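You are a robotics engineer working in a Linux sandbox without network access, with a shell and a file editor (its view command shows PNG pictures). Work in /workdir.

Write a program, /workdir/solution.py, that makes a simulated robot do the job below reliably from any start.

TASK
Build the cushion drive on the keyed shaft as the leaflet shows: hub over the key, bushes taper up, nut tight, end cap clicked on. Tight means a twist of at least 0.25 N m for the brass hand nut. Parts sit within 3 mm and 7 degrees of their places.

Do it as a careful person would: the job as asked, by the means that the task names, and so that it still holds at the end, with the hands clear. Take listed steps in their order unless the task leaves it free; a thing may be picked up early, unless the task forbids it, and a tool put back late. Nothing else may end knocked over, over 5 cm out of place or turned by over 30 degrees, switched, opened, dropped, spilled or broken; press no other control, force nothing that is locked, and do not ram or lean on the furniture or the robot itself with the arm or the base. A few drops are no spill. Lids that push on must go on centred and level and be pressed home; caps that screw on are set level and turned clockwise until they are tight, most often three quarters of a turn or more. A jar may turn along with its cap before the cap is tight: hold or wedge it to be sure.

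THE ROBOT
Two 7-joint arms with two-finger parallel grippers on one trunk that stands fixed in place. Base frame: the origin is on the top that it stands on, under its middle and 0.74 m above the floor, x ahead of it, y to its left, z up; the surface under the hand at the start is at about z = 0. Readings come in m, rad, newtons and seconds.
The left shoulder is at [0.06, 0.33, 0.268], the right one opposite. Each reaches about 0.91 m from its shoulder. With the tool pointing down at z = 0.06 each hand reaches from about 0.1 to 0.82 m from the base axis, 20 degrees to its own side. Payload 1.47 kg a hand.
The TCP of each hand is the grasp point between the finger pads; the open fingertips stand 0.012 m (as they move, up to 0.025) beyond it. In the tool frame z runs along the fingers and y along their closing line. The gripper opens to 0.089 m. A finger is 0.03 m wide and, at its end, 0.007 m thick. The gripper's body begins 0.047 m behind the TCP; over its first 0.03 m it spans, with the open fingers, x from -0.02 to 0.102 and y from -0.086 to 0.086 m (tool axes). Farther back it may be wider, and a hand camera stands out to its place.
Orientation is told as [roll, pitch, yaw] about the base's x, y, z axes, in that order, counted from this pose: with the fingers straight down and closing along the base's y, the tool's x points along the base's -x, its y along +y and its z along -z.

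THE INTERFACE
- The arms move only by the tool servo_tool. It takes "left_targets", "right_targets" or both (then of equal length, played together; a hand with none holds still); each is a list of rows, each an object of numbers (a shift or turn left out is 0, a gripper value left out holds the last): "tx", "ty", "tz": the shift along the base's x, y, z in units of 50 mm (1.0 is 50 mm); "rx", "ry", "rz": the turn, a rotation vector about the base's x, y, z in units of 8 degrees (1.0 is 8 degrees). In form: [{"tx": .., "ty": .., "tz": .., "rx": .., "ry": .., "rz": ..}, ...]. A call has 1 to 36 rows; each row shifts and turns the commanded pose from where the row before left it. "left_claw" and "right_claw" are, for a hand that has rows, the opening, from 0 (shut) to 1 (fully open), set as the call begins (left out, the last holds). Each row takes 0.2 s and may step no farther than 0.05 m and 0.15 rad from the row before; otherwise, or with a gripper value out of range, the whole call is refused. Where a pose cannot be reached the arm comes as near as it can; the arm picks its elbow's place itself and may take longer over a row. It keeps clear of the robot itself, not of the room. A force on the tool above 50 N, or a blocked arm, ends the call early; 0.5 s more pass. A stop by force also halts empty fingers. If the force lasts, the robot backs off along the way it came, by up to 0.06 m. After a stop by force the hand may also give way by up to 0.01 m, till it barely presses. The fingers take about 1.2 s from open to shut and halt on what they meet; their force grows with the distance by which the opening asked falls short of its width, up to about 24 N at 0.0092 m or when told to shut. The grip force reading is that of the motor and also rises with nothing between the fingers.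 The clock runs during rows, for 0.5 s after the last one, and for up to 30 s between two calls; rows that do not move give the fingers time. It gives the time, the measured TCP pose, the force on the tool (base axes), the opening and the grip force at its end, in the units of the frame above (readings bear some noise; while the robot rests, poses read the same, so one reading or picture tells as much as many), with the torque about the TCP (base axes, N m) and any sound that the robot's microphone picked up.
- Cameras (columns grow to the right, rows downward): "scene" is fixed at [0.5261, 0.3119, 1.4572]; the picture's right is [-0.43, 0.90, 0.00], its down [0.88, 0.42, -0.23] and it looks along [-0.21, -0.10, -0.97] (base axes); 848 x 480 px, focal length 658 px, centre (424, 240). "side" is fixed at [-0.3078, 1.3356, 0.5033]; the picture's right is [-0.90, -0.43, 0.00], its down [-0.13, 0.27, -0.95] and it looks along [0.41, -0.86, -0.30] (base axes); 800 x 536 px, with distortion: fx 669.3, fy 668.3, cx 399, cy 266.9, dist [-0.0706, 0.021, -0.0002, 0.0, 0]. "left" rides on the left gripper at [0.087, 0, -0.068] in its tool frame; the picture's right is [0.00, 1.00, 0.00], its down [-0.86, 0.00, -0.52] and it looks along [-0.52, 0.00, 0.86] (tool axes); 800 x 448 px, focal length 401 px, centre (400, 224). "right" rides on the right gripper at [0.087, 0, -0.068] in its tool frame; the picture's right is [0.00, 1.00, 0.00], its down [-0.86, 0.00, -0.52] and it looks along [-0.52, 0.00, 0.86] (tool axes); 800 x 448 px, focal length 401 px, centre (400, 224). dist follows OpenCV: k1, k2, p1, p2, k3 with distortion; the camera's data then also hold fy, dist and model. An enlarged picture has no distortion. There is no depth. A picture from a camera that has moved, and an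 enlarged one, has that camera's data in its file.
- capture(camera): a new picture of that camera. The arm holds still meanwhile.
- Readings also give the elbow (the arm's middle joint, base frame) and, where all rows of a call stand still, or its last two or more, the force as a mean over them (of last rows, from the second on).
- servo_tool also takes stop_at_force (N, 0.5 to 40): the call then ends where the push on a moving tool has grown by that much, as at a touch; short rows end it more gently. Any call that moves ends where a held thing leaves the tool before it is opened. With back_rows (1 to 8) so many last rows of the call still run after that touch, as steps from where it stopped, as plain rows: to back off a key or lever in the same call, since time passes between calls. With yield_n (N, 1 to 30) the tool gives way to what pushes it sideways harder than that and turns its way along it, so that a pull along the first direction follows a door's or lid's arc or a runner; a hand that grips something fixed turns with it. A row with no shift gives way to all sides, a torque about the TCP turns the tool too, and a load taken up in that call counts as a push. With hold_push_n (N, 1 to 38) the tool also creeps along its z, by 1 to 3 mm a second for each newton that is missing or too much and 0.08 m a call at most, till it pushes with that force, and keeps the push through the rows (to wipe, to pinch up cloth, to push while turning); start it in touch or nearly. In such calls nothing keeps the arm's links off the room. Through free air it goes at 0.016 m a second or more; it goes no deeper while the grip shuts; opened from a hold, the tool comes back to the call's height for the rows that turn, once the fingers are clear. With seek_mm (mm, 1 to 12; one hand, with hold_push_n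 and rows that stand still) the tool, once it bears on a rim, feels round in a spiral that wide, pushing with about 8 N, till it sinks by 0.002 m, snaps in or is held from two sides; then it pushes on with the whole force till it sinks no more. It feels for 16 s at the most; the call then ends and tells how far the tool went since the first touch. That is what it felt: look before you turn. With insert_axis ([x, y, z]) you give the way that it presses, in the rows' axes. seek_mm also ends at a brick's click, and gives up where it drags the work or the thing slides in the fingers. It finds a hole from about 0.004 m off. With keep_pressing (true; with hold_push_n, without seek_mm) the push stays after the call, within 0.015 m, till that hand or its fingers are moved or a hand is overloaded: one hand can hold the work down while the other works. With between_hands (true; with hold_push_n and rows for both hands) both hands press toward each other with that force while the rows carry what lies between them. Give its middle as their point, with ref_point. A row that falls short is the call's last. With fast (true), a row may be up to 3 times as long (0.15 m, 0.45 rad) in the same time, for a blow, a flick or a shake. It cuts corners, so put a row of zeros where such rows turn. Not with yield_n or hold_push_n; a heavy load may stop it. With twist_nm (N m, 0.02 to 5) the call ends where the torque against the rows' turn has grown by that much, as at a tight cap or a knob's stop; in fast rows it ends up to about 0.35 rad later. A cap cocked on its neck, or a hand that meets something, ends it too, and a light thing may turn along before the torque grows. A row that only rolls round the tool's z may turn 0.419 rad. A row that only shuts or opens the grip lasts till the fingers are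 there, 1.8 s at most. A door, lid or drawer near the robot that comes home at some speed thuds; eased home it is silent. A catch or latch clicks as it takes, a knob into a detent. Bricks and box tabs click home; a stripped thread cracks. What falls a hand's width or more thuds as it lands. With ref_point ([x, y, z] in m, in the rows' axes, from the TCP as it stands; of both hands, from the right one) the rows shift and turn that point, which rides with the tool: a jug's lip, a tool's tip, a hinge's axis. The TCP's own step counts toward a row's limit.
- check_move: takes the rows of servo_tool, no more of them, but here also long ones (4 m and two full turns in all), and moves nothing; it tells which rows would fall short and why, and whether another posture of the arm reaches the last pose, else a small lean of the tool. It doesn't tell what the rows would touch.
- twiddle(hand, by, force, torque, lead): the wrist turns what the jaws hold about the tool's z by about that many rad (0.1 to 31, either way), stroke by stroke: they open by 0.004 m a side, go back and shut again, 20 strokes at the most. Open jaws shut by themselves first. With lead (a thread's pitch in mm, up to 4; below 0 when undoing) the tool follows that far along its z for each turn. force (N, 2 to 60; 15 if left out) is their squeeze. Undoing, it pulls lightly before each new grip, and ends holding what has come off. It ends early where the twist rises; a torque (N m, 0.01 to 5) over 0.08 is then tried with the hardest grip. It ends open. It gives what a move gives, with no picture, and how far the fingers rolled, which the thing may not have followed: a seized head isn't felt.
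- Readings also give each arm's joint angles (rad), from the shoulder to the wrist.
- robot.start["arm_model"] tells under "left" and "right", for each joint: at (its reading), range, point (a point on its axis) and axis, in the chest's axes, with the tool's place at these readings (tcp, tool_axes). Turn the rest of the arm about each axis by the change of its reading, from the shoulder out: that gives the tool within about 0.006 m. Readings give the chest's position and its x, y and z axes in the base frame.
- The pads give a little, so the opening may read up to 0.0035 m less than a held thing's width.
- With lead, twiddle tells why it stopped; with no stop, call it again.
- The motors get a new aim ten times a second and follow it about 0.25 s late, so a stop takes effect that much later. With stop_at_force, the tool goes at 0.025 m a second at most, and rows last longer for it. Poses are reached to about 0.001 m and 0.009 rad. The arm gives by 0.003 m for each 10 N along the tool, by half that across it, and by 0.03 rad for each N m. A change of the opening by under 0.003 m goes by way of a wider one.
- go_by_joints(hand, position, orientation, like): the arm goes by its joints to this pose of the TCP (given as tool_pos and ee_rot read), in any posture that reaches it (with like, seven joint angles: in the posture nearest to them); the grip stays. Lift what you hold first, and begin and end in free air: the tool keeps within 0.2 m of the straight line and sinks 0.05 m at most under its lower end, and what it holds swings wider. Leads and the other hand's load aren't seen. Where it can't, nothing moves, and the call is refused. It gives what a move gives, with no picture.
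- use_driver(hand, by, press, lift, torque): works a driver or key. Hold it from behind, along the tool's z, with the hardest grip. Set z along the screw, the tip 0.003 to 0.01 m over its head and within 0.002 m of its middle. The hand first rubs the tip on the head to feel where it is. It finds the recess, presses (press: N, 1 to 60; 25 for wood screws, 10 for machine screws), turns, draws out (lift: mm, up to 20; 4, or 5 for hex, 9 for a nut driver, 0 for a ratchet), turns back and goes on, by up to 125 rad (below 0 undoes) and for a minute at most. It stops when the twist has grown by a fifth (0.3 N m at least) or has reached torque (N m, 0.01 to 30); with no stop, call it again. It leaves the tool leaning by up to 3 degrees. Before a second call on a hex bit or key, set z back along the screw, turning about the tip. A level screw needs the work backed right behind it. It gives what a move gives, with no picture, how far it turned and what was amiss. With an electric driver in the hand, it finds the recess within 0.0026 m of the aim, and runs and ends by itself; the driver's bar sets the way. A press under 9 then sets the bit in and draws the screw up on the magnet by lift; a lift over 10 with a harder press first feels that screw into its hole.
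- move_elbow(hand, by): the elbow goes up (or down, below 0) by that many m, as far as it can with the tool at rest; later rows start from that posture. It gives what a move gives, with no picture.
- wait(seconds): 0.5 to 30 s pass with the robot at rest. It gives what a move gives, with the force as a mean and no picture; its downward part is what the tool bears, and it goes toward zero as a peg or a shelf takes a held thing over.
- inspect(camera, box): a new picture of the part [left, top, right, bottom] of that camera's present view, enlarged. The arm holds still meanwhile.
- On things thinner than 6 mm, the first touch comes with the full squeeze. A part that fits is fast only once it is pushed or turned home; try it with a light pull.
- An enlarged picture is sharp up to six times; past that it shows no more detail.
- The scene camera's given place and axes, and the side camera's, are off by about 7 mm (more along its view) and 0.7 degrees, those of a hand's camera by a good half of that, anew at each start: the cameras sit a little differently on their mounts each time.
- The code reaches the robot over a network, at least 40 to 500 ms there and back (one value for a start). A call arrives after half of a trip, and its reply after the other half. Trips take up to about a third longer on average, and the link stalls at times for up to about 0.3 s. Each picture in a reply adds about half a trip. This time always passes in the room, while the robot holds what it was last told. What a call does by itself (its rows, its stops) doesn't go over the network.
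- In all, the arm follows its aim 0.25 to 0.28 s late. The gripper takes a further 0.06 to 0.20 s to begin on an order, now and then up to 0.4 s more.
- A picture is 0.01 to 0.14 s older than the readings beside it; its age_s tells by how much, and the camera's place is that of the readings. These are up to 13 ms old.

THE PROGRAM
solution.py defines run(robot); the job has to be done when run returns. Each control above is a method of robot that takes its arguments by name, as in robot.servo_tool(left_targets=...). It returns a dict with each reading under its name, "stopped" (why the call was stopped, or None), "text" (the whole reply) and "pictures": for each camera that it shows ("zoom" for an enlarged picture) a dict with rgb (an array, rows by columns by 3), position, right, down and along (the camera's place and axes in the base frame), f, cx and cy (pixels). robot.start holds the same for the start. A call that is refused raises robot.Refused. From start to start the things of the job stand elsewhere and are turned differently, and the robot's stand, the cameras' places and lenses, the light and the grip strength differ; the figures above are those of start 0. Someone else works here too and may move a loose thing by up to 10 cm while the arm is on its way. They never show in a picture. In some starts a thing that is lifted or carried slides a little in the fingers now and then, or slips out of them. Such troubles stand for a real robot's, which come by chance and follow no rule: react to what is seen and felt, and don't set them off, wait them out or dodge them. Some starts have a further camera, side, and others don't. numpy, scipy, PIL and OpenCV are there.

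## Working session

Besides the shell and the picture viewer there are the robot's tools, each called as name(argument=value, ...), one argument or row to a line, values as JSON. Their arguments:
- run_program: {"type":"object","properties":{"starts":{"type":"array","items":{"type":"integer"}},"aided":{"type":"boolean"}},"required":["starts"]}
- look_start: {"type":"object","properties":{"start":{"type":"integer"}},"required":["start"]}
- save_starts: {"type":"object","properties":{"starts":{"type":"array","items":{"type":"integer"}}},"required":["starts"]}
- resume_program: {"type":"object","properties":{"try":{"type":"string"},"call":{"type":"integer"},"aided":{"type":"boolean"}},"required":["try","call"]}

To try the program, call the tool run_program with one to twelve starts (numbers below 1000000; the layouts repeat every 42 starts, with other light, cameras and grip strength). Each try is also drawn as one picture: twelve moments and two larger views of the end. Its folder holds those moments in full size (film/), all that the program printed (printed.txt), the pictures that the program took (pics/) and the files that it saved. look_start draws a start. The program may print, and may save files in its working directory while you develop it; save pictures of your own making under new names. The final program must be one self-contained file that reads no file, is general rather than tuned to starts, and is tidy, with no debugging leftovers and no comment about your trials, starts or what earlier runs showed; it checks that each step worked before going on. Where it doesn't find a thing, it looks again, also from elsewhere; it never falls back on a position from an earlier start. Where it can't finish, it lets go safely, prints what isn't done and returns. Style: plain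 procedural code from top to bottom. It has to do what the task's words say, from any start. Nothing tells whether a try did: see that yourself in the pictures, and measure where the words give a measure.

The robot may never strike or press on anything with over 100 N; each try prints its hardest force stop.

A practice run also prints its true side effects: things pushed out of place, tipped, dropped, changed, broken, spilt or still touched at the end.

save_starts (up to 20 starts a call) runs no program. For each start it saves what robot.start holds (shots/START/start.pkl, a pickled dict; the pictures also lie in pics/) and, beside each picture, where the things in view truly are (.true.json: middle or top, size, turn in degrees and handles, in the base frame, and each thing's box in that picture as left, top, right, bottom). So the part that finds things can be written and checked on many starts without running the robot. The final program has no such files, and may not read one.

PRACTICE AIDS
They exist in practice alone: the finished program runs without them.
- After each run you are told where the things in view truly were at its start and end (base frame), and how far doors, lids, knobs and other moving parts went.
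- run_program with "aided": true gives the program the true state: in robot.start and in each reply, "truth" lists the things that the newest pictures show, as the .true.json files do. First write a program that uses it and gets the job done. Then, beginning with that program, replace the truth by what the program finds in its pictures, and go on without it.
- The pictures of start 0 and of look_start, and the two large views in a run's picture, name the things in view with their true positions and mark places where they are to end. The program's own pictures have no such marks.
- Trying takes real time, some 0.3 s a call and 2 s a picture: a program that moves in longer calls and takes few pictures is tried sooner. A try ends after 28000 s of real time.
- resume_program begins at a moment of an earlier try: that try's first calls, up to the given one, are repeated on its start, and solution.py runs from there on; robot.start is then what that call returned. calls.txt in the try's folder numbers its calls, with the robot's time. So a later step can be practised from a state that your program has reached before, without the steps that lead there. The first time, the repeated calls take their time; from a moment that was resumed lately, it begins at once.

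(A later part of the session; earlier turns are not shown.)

View /workdir/runs/032_start194/film.png

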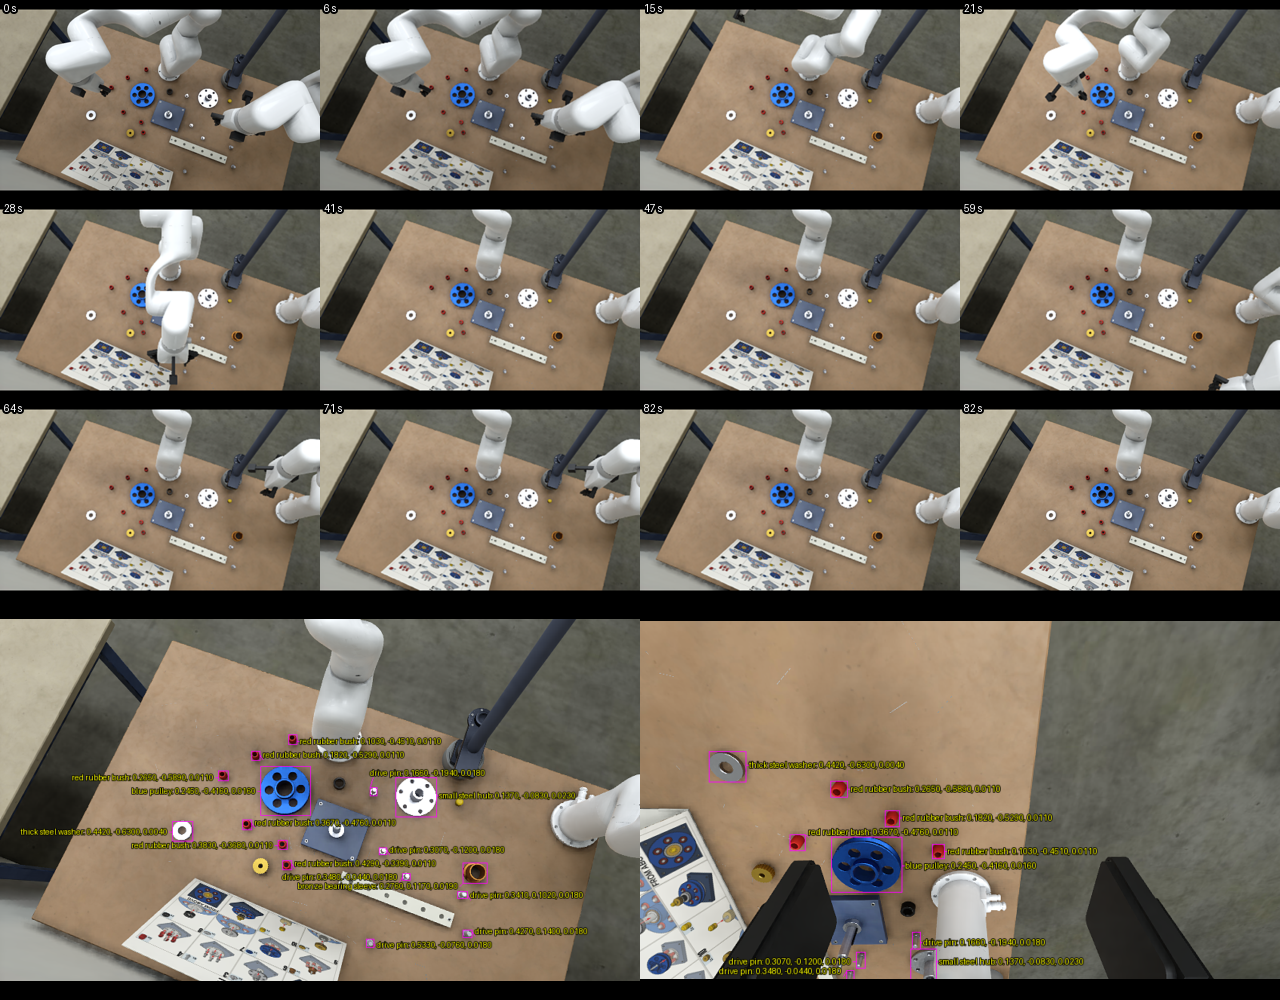

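```bash
cd /workdir/dev; cat src/30_find.py | sed -n 1,140p; cat truth.py | head -40
```

```text
# ---------------------------------------------------------------- finding

SHOULDER = {"left": np.array([0.06, 0.33, 0.0]), "right": np.array([0.06, -0.33, 0.0])}
MAP_CORNER, MAP_CELL, MAP_SIZE = np.array([-0.2, -0.8]), 0.002, (500, 850)
COLOUR = {"hub": "grey", "pin": "grey", "washer": "grey", "bush": "red", "sleeve": "bronze", "pulley": "blue",
          "spacer": "black", "nut": "yellow", "cap": "yellow"}
# The tone of the bench top in white light: logarithms of red and blue over green, and of the brightness.
WOOD = np.float32([0.22, -0.29, 4.7])
# Parts about as high as wide look much alike standing and lying; a fit has to be this good to rule out the other.
SQUAT, SQUAT_SURE = ("bush", "spacer", "cap"), 0.66
BORDER = 0.2
ON_BENCH = np.array([0.003, 0.003, 0, 0, 0, 0.1])
FREE = np.array([0.003, 0.003, 0.003, 0.1, 0.1, 0.1])


def ramp(value, start, end):
    return np.clip((value - start) / (end - start), 0, 1).astype(np.float32)


def colours(view):
    """Maps from 0 to 255 of each colour, judged against the bench top's own."""
    if "colours" not in view:
        log = np.log(cv2.GaussianBlur(view["rgb"], (0, 0), 0.6).astype(np.float32) + 6)
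        tone = np.dstack([log[..., 0] - log[..., 1], log[..., 2] - log[..., 1], log.mean(2)])
        few = tone[::4, ::4].reshape(-1, 3)
        warm = np.vstack([few[np.all((few > [0.05, -0.65, 3.9]) & (few < [0.6, -0.08, 5.5]), axis=1)], WOOD])
        warmth = warm[:, 0] - warm[:, 1]
        red, blue, light = np.moveaxis(tone - np.median(warm[warmth > np.percentile(warmth, 85) - 0.15], 0), 2, 0)
        cool = (blue - red) / 0.5
        maps = {
            "bench": ramp(np.hypot(red, blue), 0.22, 0.12) * ramp(light, -1.0, -0.6),
            "grey": ramp(cool, 0.2, 0.5) * ramp(cool, 1.6, 1.3) * ramp(light, -1.0, -0.6) * ramp(blue, 0, 0.1),
            "slate": ramp(cool, 1.2, 1.5) * ramp(cool, 3.2, 2.8) * ramp(light, -1.4, -1.0),
            "blue": ramp(cool, 2.4, 3.0),
            "red": ramp(red, 0.25, 0.5) * ramp(blue + red / 2, -0.1, 0.1),
            "bronze": ramp(blue, -0.1, -0.3) * ramp(red, 0.0, 0.12),
            "yellow": ramp(blue + red, -0.2, -0.35) * ramp(red, 0.2, 0.08),
            "black": ramp(light, -0.55, -0.9) * ramp(abs(red), 0.45, 0.3) * ramp(cool, 1.7, 1.4)}
        view["colours"] = {name: (255 * share).astype(np.uint8) for name, share in maps.items()}
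    return view["colours"]


def open_pixels(view, things):
    """1 where the picture shows neither the fingers nor one of these things."""
    place, axes = view["tool"]
    hulls = [corners(low - 2 * MM, high + 2 * MM) @ axes.T + place for low, high in finger_boxes(view["width"])]
    for thing in things:
        kind = thing["kind"]
        rings = [ring(r + 1, z)[::2, :3] for r, z in OUTLINE.get(kind, [])]
        pieces = [np.vstack(pair) for pair in zip(rings, rings[1:])]
        if kind in BOXES and kind != "shaft":
            pieces.append(corners(BOXES[kind][0] - 1.5 * MM, BOXES[kind][1] + 1.5 * MM))
        hulls += [piece @ thing["R"].T + thing["p"] for piece in pieces]
    mask = np.ones(view["rgb"].shape[:2], np.uint8)
    eye, lens = camera_of(view)
    for hull in hulls:
        ahead = hull[(hull - eye) @ lens[:, 2] > 0.01]
        if len(ahead) > 2:
            cv2.fillConvexPoly(mask, cv2.convexHull(project(view, ahead).astype(np.int32)), 0)
    return mask


def colour_map(views, masks, colour, height):
    """How much of a colour the views agree on over the bench, on a level at this height."""
    total, count = np.zeros(MAP_SIZE, np.float32), np.full(MAP_SIZE, 12, np.float32)
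    for view, mask in zip(views, masks):
        eye, axes = camera_of(view)
        lens = np.array([[view["f"], 0, view["centre"][0]], [0, view["f"], view["centre"][1]], [0, 0, 1]])
        warp = lens @ axes.T @ np.column_stack([[0, MAP_CELL, 0], [MAP_CELL, 0, 0], np.r_[MAP_CORNER, height] - eye])
        rows, columns = np.indices(MAP_SIZE, np.float32, sparse=True)
        depth = np.float32(warp[2, 0]) * columns + np.float32(warp[2, 1]) * rows + np.float32(warp[2, 2])
        near = (depth > 0.05) * np.minimum(view["f"] / 1340 / np.maximum(depth, 0.05), 1) ** 2
        for target, image in ((total, colours(view)[colour] * mask), (count, 255 * mask)):
            target += near * cv2.warpPerspective(image, warp, MAP_SIZE[::-1],
                                                 flags=cv2.INTER_LINEAR | cv2.WARP_INVERSE_MAP)
    return total / count


def best_spots(level_map, inside, outside, count, least):
    """The places where the map is set inside one shape and clear in another: (score, place)."""
    kernel = inside / inside.sum() - outside / outside.sum()
    score = cv2.filter2D(level_map, -1, kernel.astype(np.float32))
    rows, columns = np.nonzero((score == ndimage.maximum_filter(score, 11)) & (score > least))
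    spots = [(score[r, c], np.r_[MAP_CORNER + MAP_CELL * np.array([r, c]), 0]) for r, c in zip(rows, columns)]
    return sorted(spots, key=lambda spot: -spot[0])[:count]


def kernel_points(reach):
    ticks = np.arange(-round(reach / MAP_CELL), round(reach / MAP_CELL) + 1) * MAP_CELL
    return np.stack(np.meshgrid(ticks, ticks, [0], indexing="ij"), -1)[:, :, 0]


def views_of(views, point, count=4):
    """The nearest views that show a point."""
    showing = [view for view in views if in_picture(view, project(view, point), 12)
               and not behind_fingers(view, point)]
    return sorted(showing, key=lambda view: np.linalg.norm(camera_of(view)[0] - point) / view["f"])[:count]


def find_fixture(views, kind, yaws, lean=0.0):
    """Find the shaft's plate, the rack or the leaflet by its footprint, then by its edges."""
    low, high = BOXES[kind]
    if kind == "leaflet":
        high = high * [0.4, 1, 0]
    masks = [open_pixels(view, []) for view in views]
    level_map = colour_map(views, masks, "slate" if kind == "shaft" else "grey", high[2])
    spots = []
    for yaw in yaws:
        local = kernel_points(np.hypot(*high[:2]) + 0.02) @ turn(UP * yaw)
        distance = box_distance(local, low - UP, high + UP)
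        border = (distance > 0.004) & (distance < 0.018) & ((local[..., 0] < high[0]) | (kind != "leaflet"))
        spots += [(score, place, yaw) for score, place in best_spots(level_map, distance < 0, border, 30, 0.3)]
    found = []
    for score, place, yaw in sorted(spots, key=lambda spot: -spot[0]):
        if len(found) < 4 and all(np.linalg.norm(place - thing["p"]) > 0.04 for thing in found):
            thing = make_thing(kind, place, turn(UP * yaw) @ turn([0, lean, 0]))
            for shifts in (grid(0.012, 0.0015), grid(0.07, 0.001, thing["R"].T[1:2])) * 2:
                thing = sweep(views, thing, shifts)
            thing = refine(views, thing, np.array([0.005, 0.005, 0, 0, 0, 0.05]), widths=(5, 4, 3, 2, 1.5))
            found.append({**thing, "merit": score * np.nansum(match(views, thing))})
    return max(found, key=lambda thing: thing["merit"], default=None)


def measure_mount(hand, views, shaft):
    """Measure how a hand's camera sits on its mount from the plate's screws; gives the shaft's pose too."""
    sightings = []
    for view in views:
        seen = refine([view], sweep([view], shaft, grid(0.012, 0.0007)), FREE, widths=(4, 3, 2, 1.5, 1))
        for number, screw in enumerate(SCREWS @ seen["R"].T + seen["p"]):
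            if visible(view, ring(5, 0.5, screw)[:, :3], [seen]).all():
                shifts = grid(0.0012, 0.0001)
                inner, outer = (sample(view["rgb"][..., 1].astype(np.float32),
                                       project(view, ring(radius, 0, screw)[:, :3] + shifts[:, None])).mean(1)
                                for radius in (1.75, 3.25))
                if (outer - inner).max() > 15:
                    sightings.append((view, number, project(view, screw + shifts[(outer - inner).argmax()])))

    def placed(x):
        return make_thing("shaft", shaft["p"] + [x[6], x[7], 0], turn(UP * x[8]) @ shaft["R"])
import json,glob,pickle
def things(s):
    out={}
    for f in glob.glob(f'/workdir/shots/{s}/pics/*.true.json'):
        for t in json.load(open(f))['things']:
            out[(t['name'],tuple(t['centre']))]=t
    return list(out.values())
def start(s): return pickle.load(open(f'/workdir/shots/{s}/start.pkl','rb'))
```

```bash
cd /workdir; for d in runs/0[123]*_start*; do s=${d##*start}; [ -f $d/log.txt ] || continue; l=$(grep -m1 -A3 "<study_bench" $d/log.txt | grep -m1 " shaft " | cut -c1-60); [ -z "$l" ] && l=$(grep "<note_wall" $d/log.txt | tail -1 | sed 's/.*> //' | cut -c1-60); r=${d#runs/}; echo "$((s%42)) ${r%%_*} $s $(grep -c 'The drive is built' $d/printed.txt) $l"; done | sort -n -k1,1 -k2,2 | awk '{k=$1; a[k]=a[k] " " $2 ":" $4; if($5!="")p[k]=$6" "$7" "$8} END{for(k=0;k<42;k++) print k, p[k], "|", a[k]}'
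```

```text
0 [299.9 150. 0. |  010:0 011:0 012:0 015:0 017:0 030:1
1 [300.3 50.3 0. |  021:0 026:0 031:1
2 [300.1 -50.1 -0. |  010:0 011:0 012:0 013:0 020:0 021:0 022:0 023:0 030:1
3 [300.4 149.8 -0. |  021:0 032:1
4 [ 300.2 -250.8 |  027:1
5 [250.3 0.2 -0. |  013:0 014:0 015:0 016:0 032:1
6 [299.6 0.2 0. |  027:0
7 [299.9 -50.2 -0. |  017:0 020:0 021:0 031:1
8 [300.4 250.3 0. |  027:0
9 [300.3 0.3 -0. |  027:1
10 [ 318.3 -177.3 |  027:1 028:1
11 [299.8 -49.8 0. |  017:0 018:0 020:1 030:1
12 [299.1 150.1 0. |  020:1 031:1
13 [250.8 100.6 0. |  027:0
14 [299.9 50.6 0. |  027:1
15 [299.9 49.6 -0. |  020:1 031:1
16 [300.1 249.8 0. |  028:0
17 [299.6 50. -0. |  028:0
18 [299.4 50. 0. |  028:0
19 [300.4 50. 0. |  010:0 013:0 030:1
20 [249.8 99.7 -0. |  017:1 030:1
21 [250. 200. -0.] |  020:0 021:0 024:0 031:1
22 [299.6 -50.3 0. |  020:1 032:1
23 [300.9 -49.8 0. |  028:0
24 [299.7 250.2 -0. |  028:0
25 [299.5 -49.6 -0. |  028:1
26 [ 301.3 -253.3 |  017:1 019:0 032:0
27 [299.7 50.9 -0. |  029:1
28 [249.4 -0. -0. |  020:0 021:0 025:0 031:1
29 [249.6 100.2 -0. |  029:1
30 [299.8 49.9 -0. |  029:1
31 [300.4 -48.7 -0. |  017:0 020:1 032:1
32 [300.5 -50.1 0. |  029:1
33 [299.9 50. -0. |  029:1
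34 [300.2 150.6 0. |  013:0 031:1
35 [299.3 49.8 -0. |  020:0 021:0 032:1
36 [299.6 100.2 -0. |  029:1
37 [299.3 50. 0. |  020:1 032:1
38 [299.6 49.6 0. |  020:1
39 [300.3 250.2 -0. |  029:1
40 [300. 50.1 0. |  030:1
41 [300.4 50.1 -0. |  030:1
```

```bash
cd /workdir/dev; sed -n 140,165p src/30_find.py; grep -ho "the arm was blocked ([^)]*)" ../runs/0[123]*/log.txt | sort | uniq -c; grep -l "the arm was blocked" ../runs/0[23]*/log.txt | tr '\n' ' '; echo; for s in 100 101 102 107 108; do tail -2 ../runs/028_start$s/printed.txt | cut -c1-150; done; python3 odd.py 032 173 | cut -c1-190 | head -50
```

```text
        return make_thing("shaft", shaft["p"] + [x[6], x[7], 0], turn(UP * x[8]) @ shaft["R"])

    def errors(x):
        screws = SCREWS @ placed(x)["R"].T + placed(x)["p"]
        return np.hstack([project(view, screws[number], x[:6]) - pixel for view, number, pixel in sightings]
                         + [x[:3] / 0.02, x[3:6] / 0.04])

    if len(sightings) < 9:
        return None
    fit = least_squares(errors, np.r_[STATE["mount"][hand], 0, 0, 0], loss="cauchy", f_scale=0.5, x_scale=0.001)
    if np.median(abs(fit.fun)) > 0.5:
        return None
    STATE["mount"][hand] = fit.x[:6]
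    return placed(fit.x)


def darkness(views, thing, points):
    """How dark points given in a thing's frame look, as a mean over those in sight; points are (set, n, 3)."""
    total, count = np.zeros(len(points)), np.full(len(points), 1e-6)
    points = points @ thing["R"].T + thing["p"]
    for view in views:
        seen = visible(view, points.reshape(-1, 3), [thing]).reshape(points.shape[:2])
        light = np.log(sample(view["rgb"], project(view, points)).mean(-1) + 20)
        if seen.any():
            total += ((np.median(light[seen]) - light) * seen).sum(1)
            count += seen.sum(1)
      2 the arm was blocked (arm near the other arm)
      2 the arm was blocked (forearm on something outside)
      1 the arm was blocked (hand on something outside)
../runs/027_start88/log.txt ../runs/027_start94/log.txt ../runs/028_start102/log.txt ../runs/030_start126/log.txt ../runs/032_start194/log.txt 
Not done: cap; a cap could not be fitted.
snapped False 2816 s, real 3552
Not done: cap; a cap could not be found.
snapped False 3330 s, real 3922
Not done: cap; a cap could not be fitted.
snapped False 2228 s, real 2854
Not done: pin, bush, sleeve, pulley, washer, spacer, nut, cap; a pin could not be fitted.
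snapped False 2175 s, real 2768
Not done: cap; a cap could not be fitted.
snapped False 4184 s, real 4766
== 173 seeks {'hub': 1, 'bush': 5, 'washer': 1, 'spacer': 1}
   pin [150 303] servo_tool stopped: stopped in row 19 (left hand): the held thing left the tool []
   pin [150 303] move left [0.253 -0.045 0.101] SHORT err [91.5 57.4 -14.5] [6. -0. 256.] F [0.8 0.2 0.7] w 0.0 {'speed': 0.15}
   pin [163 323] <sightings_on_things> ['pin [376.5 247.7 24.6] t 98.9 hd -124 yaw 47.1 m 0.37None']
   pin [163 323] <find_again> ['pin [342.6 446.6 -0.] t 0.0 hd -14 yaw -0.0 m 0.67', 'pin [430.9 135.6 0.] t 0.0 hd -134 yaw -0.0 m 0.51', 'pin [300.7 228.6 -0.] t 0.0 hd -101 y
   pin [163 323] <choose_plan> None
   pin [163 323] <choose_plan> pin right cost 6.63 open 0.026 lean 53 pick [0.3656 0.0063 0.031] to pin [387.5 -52.5 10.3] t 97.0 hd 45 yaw -135.0 m 0.00
   bush [163 323] <choose_plan> bush left cost 1.11 open 0.036 lean 0 pick [0.3903 0.0047 0.0295] to bush [360. -40. 0.] t 0.0 hd 0 yaw 0.0 m 0.00
   bush [167 358] <choose_plan> bush left cost 0.55 open 0.036 lean 0 pick [0.3948 0.0001 0.0295] to bush [360. -40. 0.] t 0.0 hd 0 yaw 0.0 m 0.00
   pin [187 393] <choose_plan> pin right cost 6.63 open 0.026 lean 53 pick [0.3656 0.0063 0.031] to pin [422.4 440. 10.3] t 97.0 hd 0 yaw 180.0 m 0.00
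   pin [279 583] <choose_plan> pin left cost 4.46 open 0.026 lean 37 pick [0.4104 -0.0096 0.0306] to pin [420. 420. 0.] t 0.0 hd 0 yaw 0.0 m 0.00
   bush [359 757] servo_tool stopped: stopped in row 21 (right hand): the held thing left the tool []
   bush [359 757] move right [0.251 0.046 0.115] SHORT err [-37.5 19.3 1.5] [4. 6. 49.] F [2.2 -1.3 0.1] w 0.0 {'speed': 0.15}
   bush [373 783] <find_again> ['bush [335.9 28.8 -0.] t 0.0 hd 129 yaw 0.0 m 0.75', 'bush [403.1 83.4 0.] t 0.0 hd 53 yaw 0.0 m 0.73', 'bush [460. 340. 0.] t 0.0 hd 0 yaw 0.0 m 
   pulley [531 1096] servo_tool stopped: stopped in row 12 (left hand): the held thing left the tool []
   pulley [531 1096] move left [0.25 0.001 0.189] SHORT err [10. -97. -3.8] [-15. -13. 96.] F [-0.2 -0.7 1.3] w 0.0096 {'speed': 0.15}
   pulley [544 1120] <sightings_on_things> ['pulley [261.2 -81.4 48.4] t 174.0 hd 62 yaw -178.7 m 0.30None', 'pulley [262.4 -77.7 18.8] t 7.2 hd -120 yaw 3.5 m 0.29None']
   pulley [544 1120] <find_again> ['pulley [262.1 -75.3 34.7] t 40.9 hd -100 yaw -114.5 m 0.45']
   pulley [548 1157] <inspect_part> False pulley [262.1 -75.3 34.7] t 40.9 hd -100 yaw -114.5 m 0.45 moved [0. 0. 0.] None
   pulley [559 1175] <sightings_on_things> ['pulley [259.9 -78.6 49.5] t 178.0 hd 14 yaw -177.8 m 0.27None']
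   pulley [568 1222] <sightings_on_things> []
   pulley [568 1222] <find_again> ['pulley [261.7 -78.1 33.] t 180.0 hd 44 yaw -176.4 m 0.33']
   pulley [568 1222] <choose_plan> None
   pulley [577 1269] <sightings_on_things> ['pulley [259.6 -78.4 49.4] t 177.2 hd 5 yaw -177.7 m 0.27None']
   pulley [577 1269] <find_again> ['pulley [262.3 -75.3 34.9] t 39.6 hd -100 yaw -113.8 m 0.44']
   pulley [581 1306] <inspect_part> False pulley [262.3 -75.3 34.9] t 39.6 hd -100 yaw -113.8 m 0.44 moved [0. 0. 0.] None
   pulley [589 1320] <measure_held> True shift(tool) [0.23 -0.29 -0.] turn [-0. -0. 0.1] pulley [252. -1.4 143.] t 0.6 hd 161 yaw -57.1 m 0.15 None
   pulley [591 1324] <insert> False off seat [1.1 0.1 91.3]
   pulley [595 1330] <measure_held> True shift(tool) [-0.18 -0.61 0.] turn [-0. -0. -0.5] pulley [249.9 -1. 142.6] t 0.5 hd 35 yaw -56.8 m 0.15 None
   pulley [597 1334] <insert> False off seat [0.1 0. 91.3]
   pulley [601 1340] <measure_held> True shift(tool) [-0.11 -0.37 0.] turn [-0. -0. -0.3] pulley [249.4 -0.2 141.9] t 0.4 hd 93 yaw -57.2 m 0.15 None
   pulley [603 1344] <insert> False off seat [-0.7 -0.2 91.6]
   pulley [607 1350] <measure_held> True shift(tool) [0.03 -0.05 0.] turn [-0. 0. 0.1] pulley [249.9 0.4 141.9] t 0.2 hd -96 yaw -57.3 m 0.15 None
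   pulley [609 1354] <insert> False off seat [-0.2 0.7 91.8]
   pulley [613 1360] <measure_held> True shift(tool) [0.2 0.17 -0.] turn [0. -0. -0.8] pulley [250.4 0.3 141.9] t 0.4 hd 100 yaw -56.2 m 0.15 None
   pulley [615 1364] <insert> False off seat [0.4 0.2 91.3]
   pulley [617 1370] servo_tool stopped: stopped in row 13 (right hand): the held thing left the tool []
   pulley [617 1370] move right [0.382 -0.023 0.08] SHORT err [-66.5 -1. 130.1] [34. -343. 1894.] F [0.4 -1. -0.9] w 0.0126 {'speed': 0.15}
   pulley [629 1389] <sightings_on_things> []
   pulley [629 1389] <find_again> ['pulley [305.3 -9.9 47.6] t 47.7 hd 9 yaw 24.4 m 0.39']
   pulley [633 1425] <inspect_part> True pulley [302.3 -7.7 47.6] t 47.7 hd 9 yaw 24.3 m 0.32 moved [-3. 2.2 0.] None
   nut [707 1574] servo_tool stopped: stopped in row 12 (right hand): the held thing left the tool []
   nut [707 1574] move right [0.25 0.001 0.171] SHORT err [153.5 -132.2 -97.] [-4. 1. -303.] F [-1.4 2. 0.3] w 0.0001 {'speed': 0.15} Mz 0.00
   nut [720 1596] <find_again> ['nut [410. -200.7 0.] t 0.0 hd 59 yaw -0.0 m 0.81']
```

```bash
cd /workdir/dev; cat vm.py | head -30; cat tshowheld.py | head -30; ls ../runs/032_start173/v05[3-9]*.pkl ../runs/032_start173/v06[0-5]*.pkl | xargs -n1 basename | tr '\n' ' '; W=250 ./lg.sh 032 173 576 592 | grep -v "look "; sed -n 165,373p src/30_find.py
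```

```text
from dv import *
run,start=sys.argv[1:3]; ns=sys.argv[3:] or [f[-8:-4] for f in sorted(glob.glob(f'/workdir/runs/{run}_start{start}/v*.pkl'))][-6:]
ims=[]
for n in ns:
    im=load(f'/workdir/runs/{run}_start{start}/v{int(n):04d}.pkl')['rgb'][:,:,::-1].copy(); cv2.putText(im,str(n),(5,25),0,.8,(0,255,0),2); ims.append(im)
mont(ims,2 if len(ims)<5 else 3,scale=.9 if len(ims)<5 else .65)
from dv import *
# tshowheld.py run start kind n... : raw crop + believed pose (before measurement)
run,start,kind=sys.argv[1:4]; ims=[]
for n in sys.argv[4:]:
    v=load(f'/workdir/runs/{run}_start{start}/v{int(n):04d}.pkl',True)
    t=list(STATE['held'].values()) or known(kind); t=t[0]
    px=project(v,middle(t)); r=80
    raw=cv2.resize(cv2.getRectSubPix(v['rgb'][:,:,::-1].copy(),(2*r,2*r),tuple(map(float,np.round(px)-.5))),(320,320),interpolation=cv2.INTER_CUBIC)
    cv2.putText(raw,f'{start}:{n}',(5,20),0,.6,(0,255,0),2)
    ims+=[raw,draw(v,[t],2,r,known('shaft'))]
mont(ims,4,scale=1)
v0538.pkl v0541.pkl v0544.pkl v0548.pkl v0553.pkl v0556.pkl v0559.pkl v0562.pkl v0565.pkl v0568.pkl v0571.pkl v0574.pkl v0577.pkl v0581.pkl v0589.pkl v0595.pkl v0601.pkl v0607.pkl v0613.pkl v0623.pkl v0626.pkl v0629.pkl v0633.pkl v0641.pkl v0649.pkl v0654.pkl [577 1269] <sightings_on_things 23.9s> ['pulley [259.6 -78.4 49.4] tilt 177.2 hd 5 yaw -177.7 m 0.27None']
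[577 1269] <find_again 36.0s> ['pulley [262.3 -75.3 34.9] tilt 39.6 hd -100 yaw -113.8 m 0.44']
[577 1269] CHECKPOINT pulley
[577 1269] <choose_plan 3.1s> pulley right cost 2.46 open 0.068 lean 3 pick [0.2567 -0.1053 0.0772] to drive
[578 1303] gbj right [0.254 -0.104 0.21] ok err [0.1 -0.2 0.2] [-0. -2. 3.] F [0.5 -0.2 -0.5] w 0.0888 
[579 1304] move right [0.254 -0.104 0.147] ok err [-0.1 -0.5 -0.3] [-2. 1. -1.] F [-0.1 0.3 -0.1] w 0.0676 {'width': 0.0678} 
[581 1306] <inspect_part 0.6s> False pulley [262.3 -75.3 34.9] tilt 39.6 hd -100 yaw -113.8 m 0.44 moved [0. 0. 0.] None
[583 1308] move right [0.256 -0.105 0.097] ok err [0.3 -0.1 0.4] [-2. 1. -1.] F [-1.4 -0.1 1.2] w 0.0676 {'speed': 0.1} 
[584 1310] move right [0.257 -0.105 0.077] ok err [0.2 0.1 0.1] [-2. 1. -1.] F [-0.1 -0.3 -0.1] w 0.0676 {'saf': 7} 
[585 1312] move right [0.257 -0.105 0.077] ok err [0.3 0.2 0.4] [-0. -2. 1.] F [-0.4 -0.7 0.9] w 0.0543 {'width': 0} 
[586 1314] move right [0.255 -0.105 0.129] ok err [-0.6 -0.1 -0.4] [-3. -1. -1.] F [0.1 -0.3 -5.3] w 0.0543 {'speed': 0.1} 
[586 1314] <plan_put 0.1s> lean 40 seat [0.2503 0.0002 0.0397]
[587 1318] move right [0.247 0.003 0.195] ok err [1.4 -1.2 0.7] [-5. -10. -2.] F [3.2 -2.3 -3.9] w 0.0536 {'speed': 0.15} 
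[589 1320] <measure_held 0.7s> True shift(tool) [0.23 -0.29 -0.] turn [-0. -0. 0.1] pulley [252. -1.4 143.] tilt 0.6 hd 161 yaw -57.1 m 0.15 None
[589 1320] <measure_seat 0.0s> moved [0. 0. 0.]
[590 1322] move right [0.248 0.003 0.186] ok err [1.1 -0.3 0.2] [-6. -10. -2.] F [2. -3.7 -3.8] w 0.0536 {'speed': 0.05} 
[591 1324] servo_tool stopped: stopped in row 1 (right hand): the force on the tool changed by as much as was asked []
[591 1324] move right [0.248 0.003 0.129] SHORT err [0.9 0. 53.9] [2. -4. -3.] F [0.9 -1.1 -3.7] w 0.0536 {'saf': 7} 
[591 1324] <insert 0.0s> False off seat [1.1 0.1 91.3]
[592 1325] move right [0.247 0.003 0.195] ok err [-0.3 -1.1 -0.7] [-2. 2. -2.] F [2.7 -1.6 -4.8] w 0.0536 {'speed': 0.05} 
[592 1325] <plan_put 0.1s> lean 40 seat [0.2503 0.0002 0.0397]
            count += seen.sum(1)
    return total / count


def face_the_key(views, thing):
    """Turn the frame of the shaft or the hub so that x points to its key or keyway."""
    if thing["kind"] == "shaft":
        angles = np.radians(np.arange(0, 360, 90))
        patch = np.array([(13, y, z) for y in (-1, 0, 1) for z in (35, 45, 55, 62)] + [(11.7, 0, 66)])
    else:
        angles = np.radians(np.arange(0, 360, 60))
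        patch = np.array([(x, y, 46.6) for x in (12, 12.6, 13.2) for y in (-2, -1, 0, 1, 2)])
    points = np.array([patch * MM @ turn(UP * angle).T for angle in angles])
    return {**thing, "R": thing["R"] @ turn(UP * angles[darkness(views, thing, points).argmax()])}


def ends_agree(view, cap):
    """From 0 to 1: whether those ends of the cap that face the camera look dark where it is open, else plain."""
    agreement = 1.0
    for height, outward, hollow in ((0, -1, 1), (HEIGHT["cap"], 1, 0)):
        if outward * unit(camera_of(view)[0] - cap["p"]) @ cap["R"][:, 2] > 0.5:
            centre, rim = (np.median(sample(view["rgb"], project(view, points @ cap["R"].T + cap["p"])).mean(1))
                           for points in (ring(radius, height / MM)[:, :3] for radius in (2.5, 7.5)))
            agreement -= abs(ramp(np.log((rim + 6) / (centre + 6)), 0.15, 0.45) - hollow)
    return agreement


def merit(views, thing, blockers=()):
    """From 0 to 1: how well the pictures bear a part out, by its edges and by its colour."""
    line = np.array(OUTLINE[thing["kind"]], float)
    skin = np.vstack([ring(*spot)[::2, :3] for spot in (line[:-1] + line[1:]) / 2]) @ thing["R"].T + thing["p"]
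    scores = []
    for view, edges in zip(views, match(views, thing, blockers)):
        seen = visible(view, skin, [thing, *blockers])
        if seen.any() and edges > 0:
            tint = sample(colours(view)[COLOUR[thing["kind"]]], project(view, skin[seen])).mean() / 255
            ends = 0.6 + 0.4 * ends_agree(view, thing) if thing["kind"] == "cap" else 1
            scores.append(edges * min(tint / 0.35, 1) * ends)
    return np.mean(sorted(scores)[len(scores) // 3:]) if scores else 0.0


def resting(kind, spot, tilt, yaw, floor=0.0):
    """A part that rests with its middle over a spot, its axis tilted toward a heading."""
    axes = turn(UP * yaw) @ turn([0, tilt, 0])
    line = np.array(OUTLINE[kind]) * MM
    lowest = (line[:, 1] * np.cos(tilt) - line[:, 0] * np.sin(tilt)).min() if tilt else 0.0
    foot = np.asarray(spot) - axes[:, 2] * HEIGHT[kind] / 2
    return make_thing(kind, [foot[0], foot[1], floor - lowest], axes)


def things_near(things, point, reach=0.12):
    return [thing for thing in things if thing["kind"] in BOXES or np.linalg.norm(middle(thing) - point) < reach]


def floor_at(spot, things):
    """The height of what a part over this spot rests on."""
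    floors = [0.0]
    for thing in things:
        kind = thing["kind"]
        if kind in ("shaft", "rack") and distance_to(thing, spot * [1, 1, 0] + UP * 0.005) < 0:
            floors.append(BOXES[kind][1, 2])
        if kind in HOLES and tilt_of(thing) < 0.1 and np.linalg.norm((spot - thing["p"])[:2]) < RADIUS[kind]:
            floors.append(thing["p"][2] + HOLES[kind][2] * MM)
    return max(floors)


def polish(views, pose, play, blockers):
    pose = refine(views, pose, play, blockers)
    return {**pose, "merit": merit(views, pose, blockers)}


def fit_standing(views, kind, spot, things):
    """The best pose of a part that stands near a spot, either way up."""
    blockers, floor = things_near(things, spot), floor_at(spot, things)
    poses = [resting(kind, spot, 0, 0, floor)]
    if kind not in EITHER_WAY:
        poses.append(resting(kind, spot, np.pi, 0, floor))
    if floor and kind == "pin":
        poses.append(resting(kind, spot, 0, 0, floor - 0.0074))
    fits = []
    for pose in poses:
        pose = sweep(views, pose, grid(0.007, 0.001), blockers)
        if kind in HOLES:
            turned = [{**pose, "R": turn(UP * yaw) @ pose["R"]} for yaw in np.radians(np.arange(0, 60, 4))]
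            pose = max(turned, key=lambda each: np.nansum(match(views[:2], each)))
        fits.append(polish(views, pose, ON_BENCH, blockers))
    return max(fits, key=lambda pose: pose["merit"] + 0.02 * pose["R"][2, 2])


def free_shifts(part, shifts, things):
    """Those of the shifts that don't put a part into another thing, or else the first alone."""
    skin = EDGES[part["kind"]][::5, :3] @ part["R"].T + part["p"]
    for thing in things:
        free = distance_to(thing, skin + shifts[:, None]).min(1) > -0.001
        shifts = shifts[free] if free.any() else shifts[:1]
    return shifts


def fit_fallen(views, kind, spot, things):
    """The best pose of a part that lies or leans near a spot."""
    blockers, fits = things_near(things, spot), []
    close = [thing for thing in blockers if distance_to(thing, spot + UP * 0.005) < HEIGHT[kind] + 0.01]
    for tilt in np.radians([97, 55, 125] if kind == "pin" else [90, 45]):
        lying = abs(np.cos(tilt)) < 0.2
        if lying or (len(views) > 1 and min(distance_to(thing, spot + UP * 0.005) for thing in blockers) < 0.015):
            poses = [resting(kind, spot, tilt, yaw, lying * floor_at(spot, things))
                     for yaw in np.radians(np.arange(0, 360, 15))]
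            poses = [sweep(views, pose, free_shifts(pose, grid(0.009, 0.0015), close)) for pose in poses]
            for pose in sorted(poses, key=lambda pose: -np.nansum(match(views, pose)))[:3]:
                if not lying:
                    pose = sweep(views, pose, grid(0.005, 0.00125, np.eye(3)), blockers)
                    pose = refine(views, pose, FREE * 2, blockers, widths=(4, 3, 2))
                fits.append(polish(views, pose, ON_BENCH if lying else FREE, blockers))
    return max(fits, key=lambda pose: pose["merit"])


def likely_spots(views, kind, things):
    """Spots on the bench that have a part's colour and size, the likeliest first."""
    radius, height = RADIUS[kind], HEIGHT[kind]
    masks = [open_pixels(view, things) for view in views]
    bench = cv2.blur(colour_map(views, masks, "bench", 0) + colour_map(views, masks, "slate", 0.016),
                     (int(radius / MM) + 31,) * 2)
    away = np.linalg.norm(kernel_points(radius + 0.022), axis=-1)
    searches = [(0.008 if kind == "hub" else min(height / 2, radius), radius, max(radius, height / 2) + 0.007)]
    if kind == "pin":
        searches += [(height / 2, 0.007, 0.022), (height, 0.006, 0.013)]
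    spots = [spot for level_height, inside, outside in searches
             for spot in best_spots(colour_map(views, masks, COLOUR[kind], level_height) * (bench > 0.25),
                                    away < inside, abs(away - outside) < 0.003, 40, 0.12)]
    spots = [spot for _, spot in sorted(spots, key=lambda spot: -spot[0])]
    for rack in [thing for thing in things if thing["kind"] == "rack" and kind == "pin"]:
        for along in np.arange(-0.12, 0.13, 0.04):
            spot = rack["p"] + rack["R"][:, 1] * along
            pin = sweep(views_of(views, spot), make_thing(kind, spot + UP * 0.0074),
                        np.arange(-0.02, 0.02, 0.001)[:, None] * rack["R"][:, 1], [rack])
            if merit(views_of(views, spot), pin, [rack]) > 0.35:
                spots.insert(0, pin["p"] * [1, 1, 0])
    inward = next(thing for thing in things if thing["kind"] == "wall")["R"][:, 0]
    brink = min(foot @ inward for foot in SHOULDER.values()) - 0.1
    return [spot for spot in spots if spot @ inward > brink and views_of(views, spot)
            and min(np.linalg.norm(spot - foot) for foot in SHOULDER.values()) < 0.69]


def search_view(view, kind, things):
    """A view with the borders of a part's colour drawn in and the edges of these things rubbed out."""
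    borders = gradients(colours(view)[COLOUR[kind]] * np.float32(BORDER))
    mask = np.ones(view["rgb"].shape[:2], np.uint8)
    for thing in things:
        _, pixels, normals = visible_edges(view, thing, things)
        along = normals[:, ::-1] * [1, -1] * (3.5 if thing["kind"] in ("hub", "pulley", *BOXES) else 1.5)
        cv2.polylines(mask, np.stack([pixels - along, pixels + along], 1).round().astype(np.int32), False, 0, 2)
    return {**view, "tensor": (view["tensor"] + borders) * mask[..., None]}


def fit_perched(views, kind, carrier, things):
    """The best poses of a part that stands or lies on top of another thing."""
    blockers, views = things_near(things, carrier["p"]), views_of(views, carrier["p"], 3)
    spots = grid(0.15, 0.002) + carrier["p"] * [1, 1, 0]
    floor = BOXES[carrier["kind"]][1, 2] if carrier["kind"] in BOXES else floor_at(carrier["p"], [carrier])
    spots = spots[distance_to(carrier, spots + UP * (floor - 0.002)) < 0.006]
    for thing in blockers:
        spots = spots[distance_to(thing, spots + UP * (floor + 0.008)) > 0.005]
    if not views or not len(spots):
        return []
    turns = [(0, 0), (180, 0)] + [(97 if kind == "pin" else 90, yaw) for yaw in range(0, 360, 15)]
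    spot = spots.mean(0)
    poses = [sweep(views, resting(kind, spot, *angles, floor), spots - spot) for angles in np.radians(turns)]
    poses = sorted(poses, key=lambda pose: -np.nansum(match(views, pose)))[:6]
    return [polish(views, refine(views, pose, FREE, blockers, widths=(3, 2)), FREE, blockers) for pose in poses]


def fit_on_bench(views, kind, count, things):
    """Poses for up to count parts of a kind at the likeliest spots of the bench."""
    spots, found = likely_spots(views, kind, things), []
    for fit, tries in ((fit_standing, 3 * count + 4), (fit_fallen, count + 5)):
        tried = []
        for spot in spots:
            sure = [part for part in found if part["merit"] > (SQUAT_SURE if kind in SQUAT else 0.5)]
            if len(sure) >= count or len(tried) >= tries:
                break
            if (all(np.linalg.norm((spot - other)[:2]) > 0.008 for other in tried)
                    and all(np.linalg.norm((middle(part) - spot)[:2]) > RADIUS[kind] + 0.008 for part in sure)):
                tried.append(spot)
                found.append(fit(views_of(views, spot), kind, spot, things))
    return found


def best_parts(found, things):
    """Those of the fitted poses that are borne out and lie in nothing else, the most certain first."""
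    parts = []
    for part in sorted(found, key=lambda part: -part["merit"]):
        inside = np.array([0.4, 0.6, 0.8])[:, None] * HEIGHT[part["kind"]] * part["R"][:, 2] + part["p"]
        if part["merit"] > 0.2 and all(distance_to(thing, inside).min() > 0.0025 for thing in things + parts):
            parts.append(part)
    return parts


def fit_on_seat(views, seat, things):
    """The best pose of a part on the axis of its seat: home, or caught higher up."""
    blockers = things_near(things, seat["p"])
    heights = np.arange(-0.002, ENTRY[seat["kind"]] + 0.002 - seat["p"][2], 0.0005)[:, None] * UP
    poses = [polish(views, seat, np.array([0.0005, 0.0005, 0, 0, 0, 0.05]), blockers)]
    for axis in [0 * UP, *level(np.radians(np.arange(0, 360, 45)))][:1 if len(views) < 2 else 9]:
        pose = sweep(views, {**seat, "R": turn(axis * 0.2) @ seat["R"]}, heights)
        if axis.any() or pose["p"][2] > seat["p"][2] + 0.0025:
            pose = polish(views, pose, FREE if len(views) > 1 else 0 * FREE, blockers)
            if pose["p"][2] > seat["p"][2] + 0.0025 and pose["merit"] > poses[0]["merit"] + 0.02:
                poses.append({**pose, "seated": False})
    return max(poses, key=lambda pose: pose["merit"])
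```

```bash
cd /workdir/dev; python3 vm.py 032 173 538 541 544 581 589 623 626 633 641
```

```text
(no output)
```

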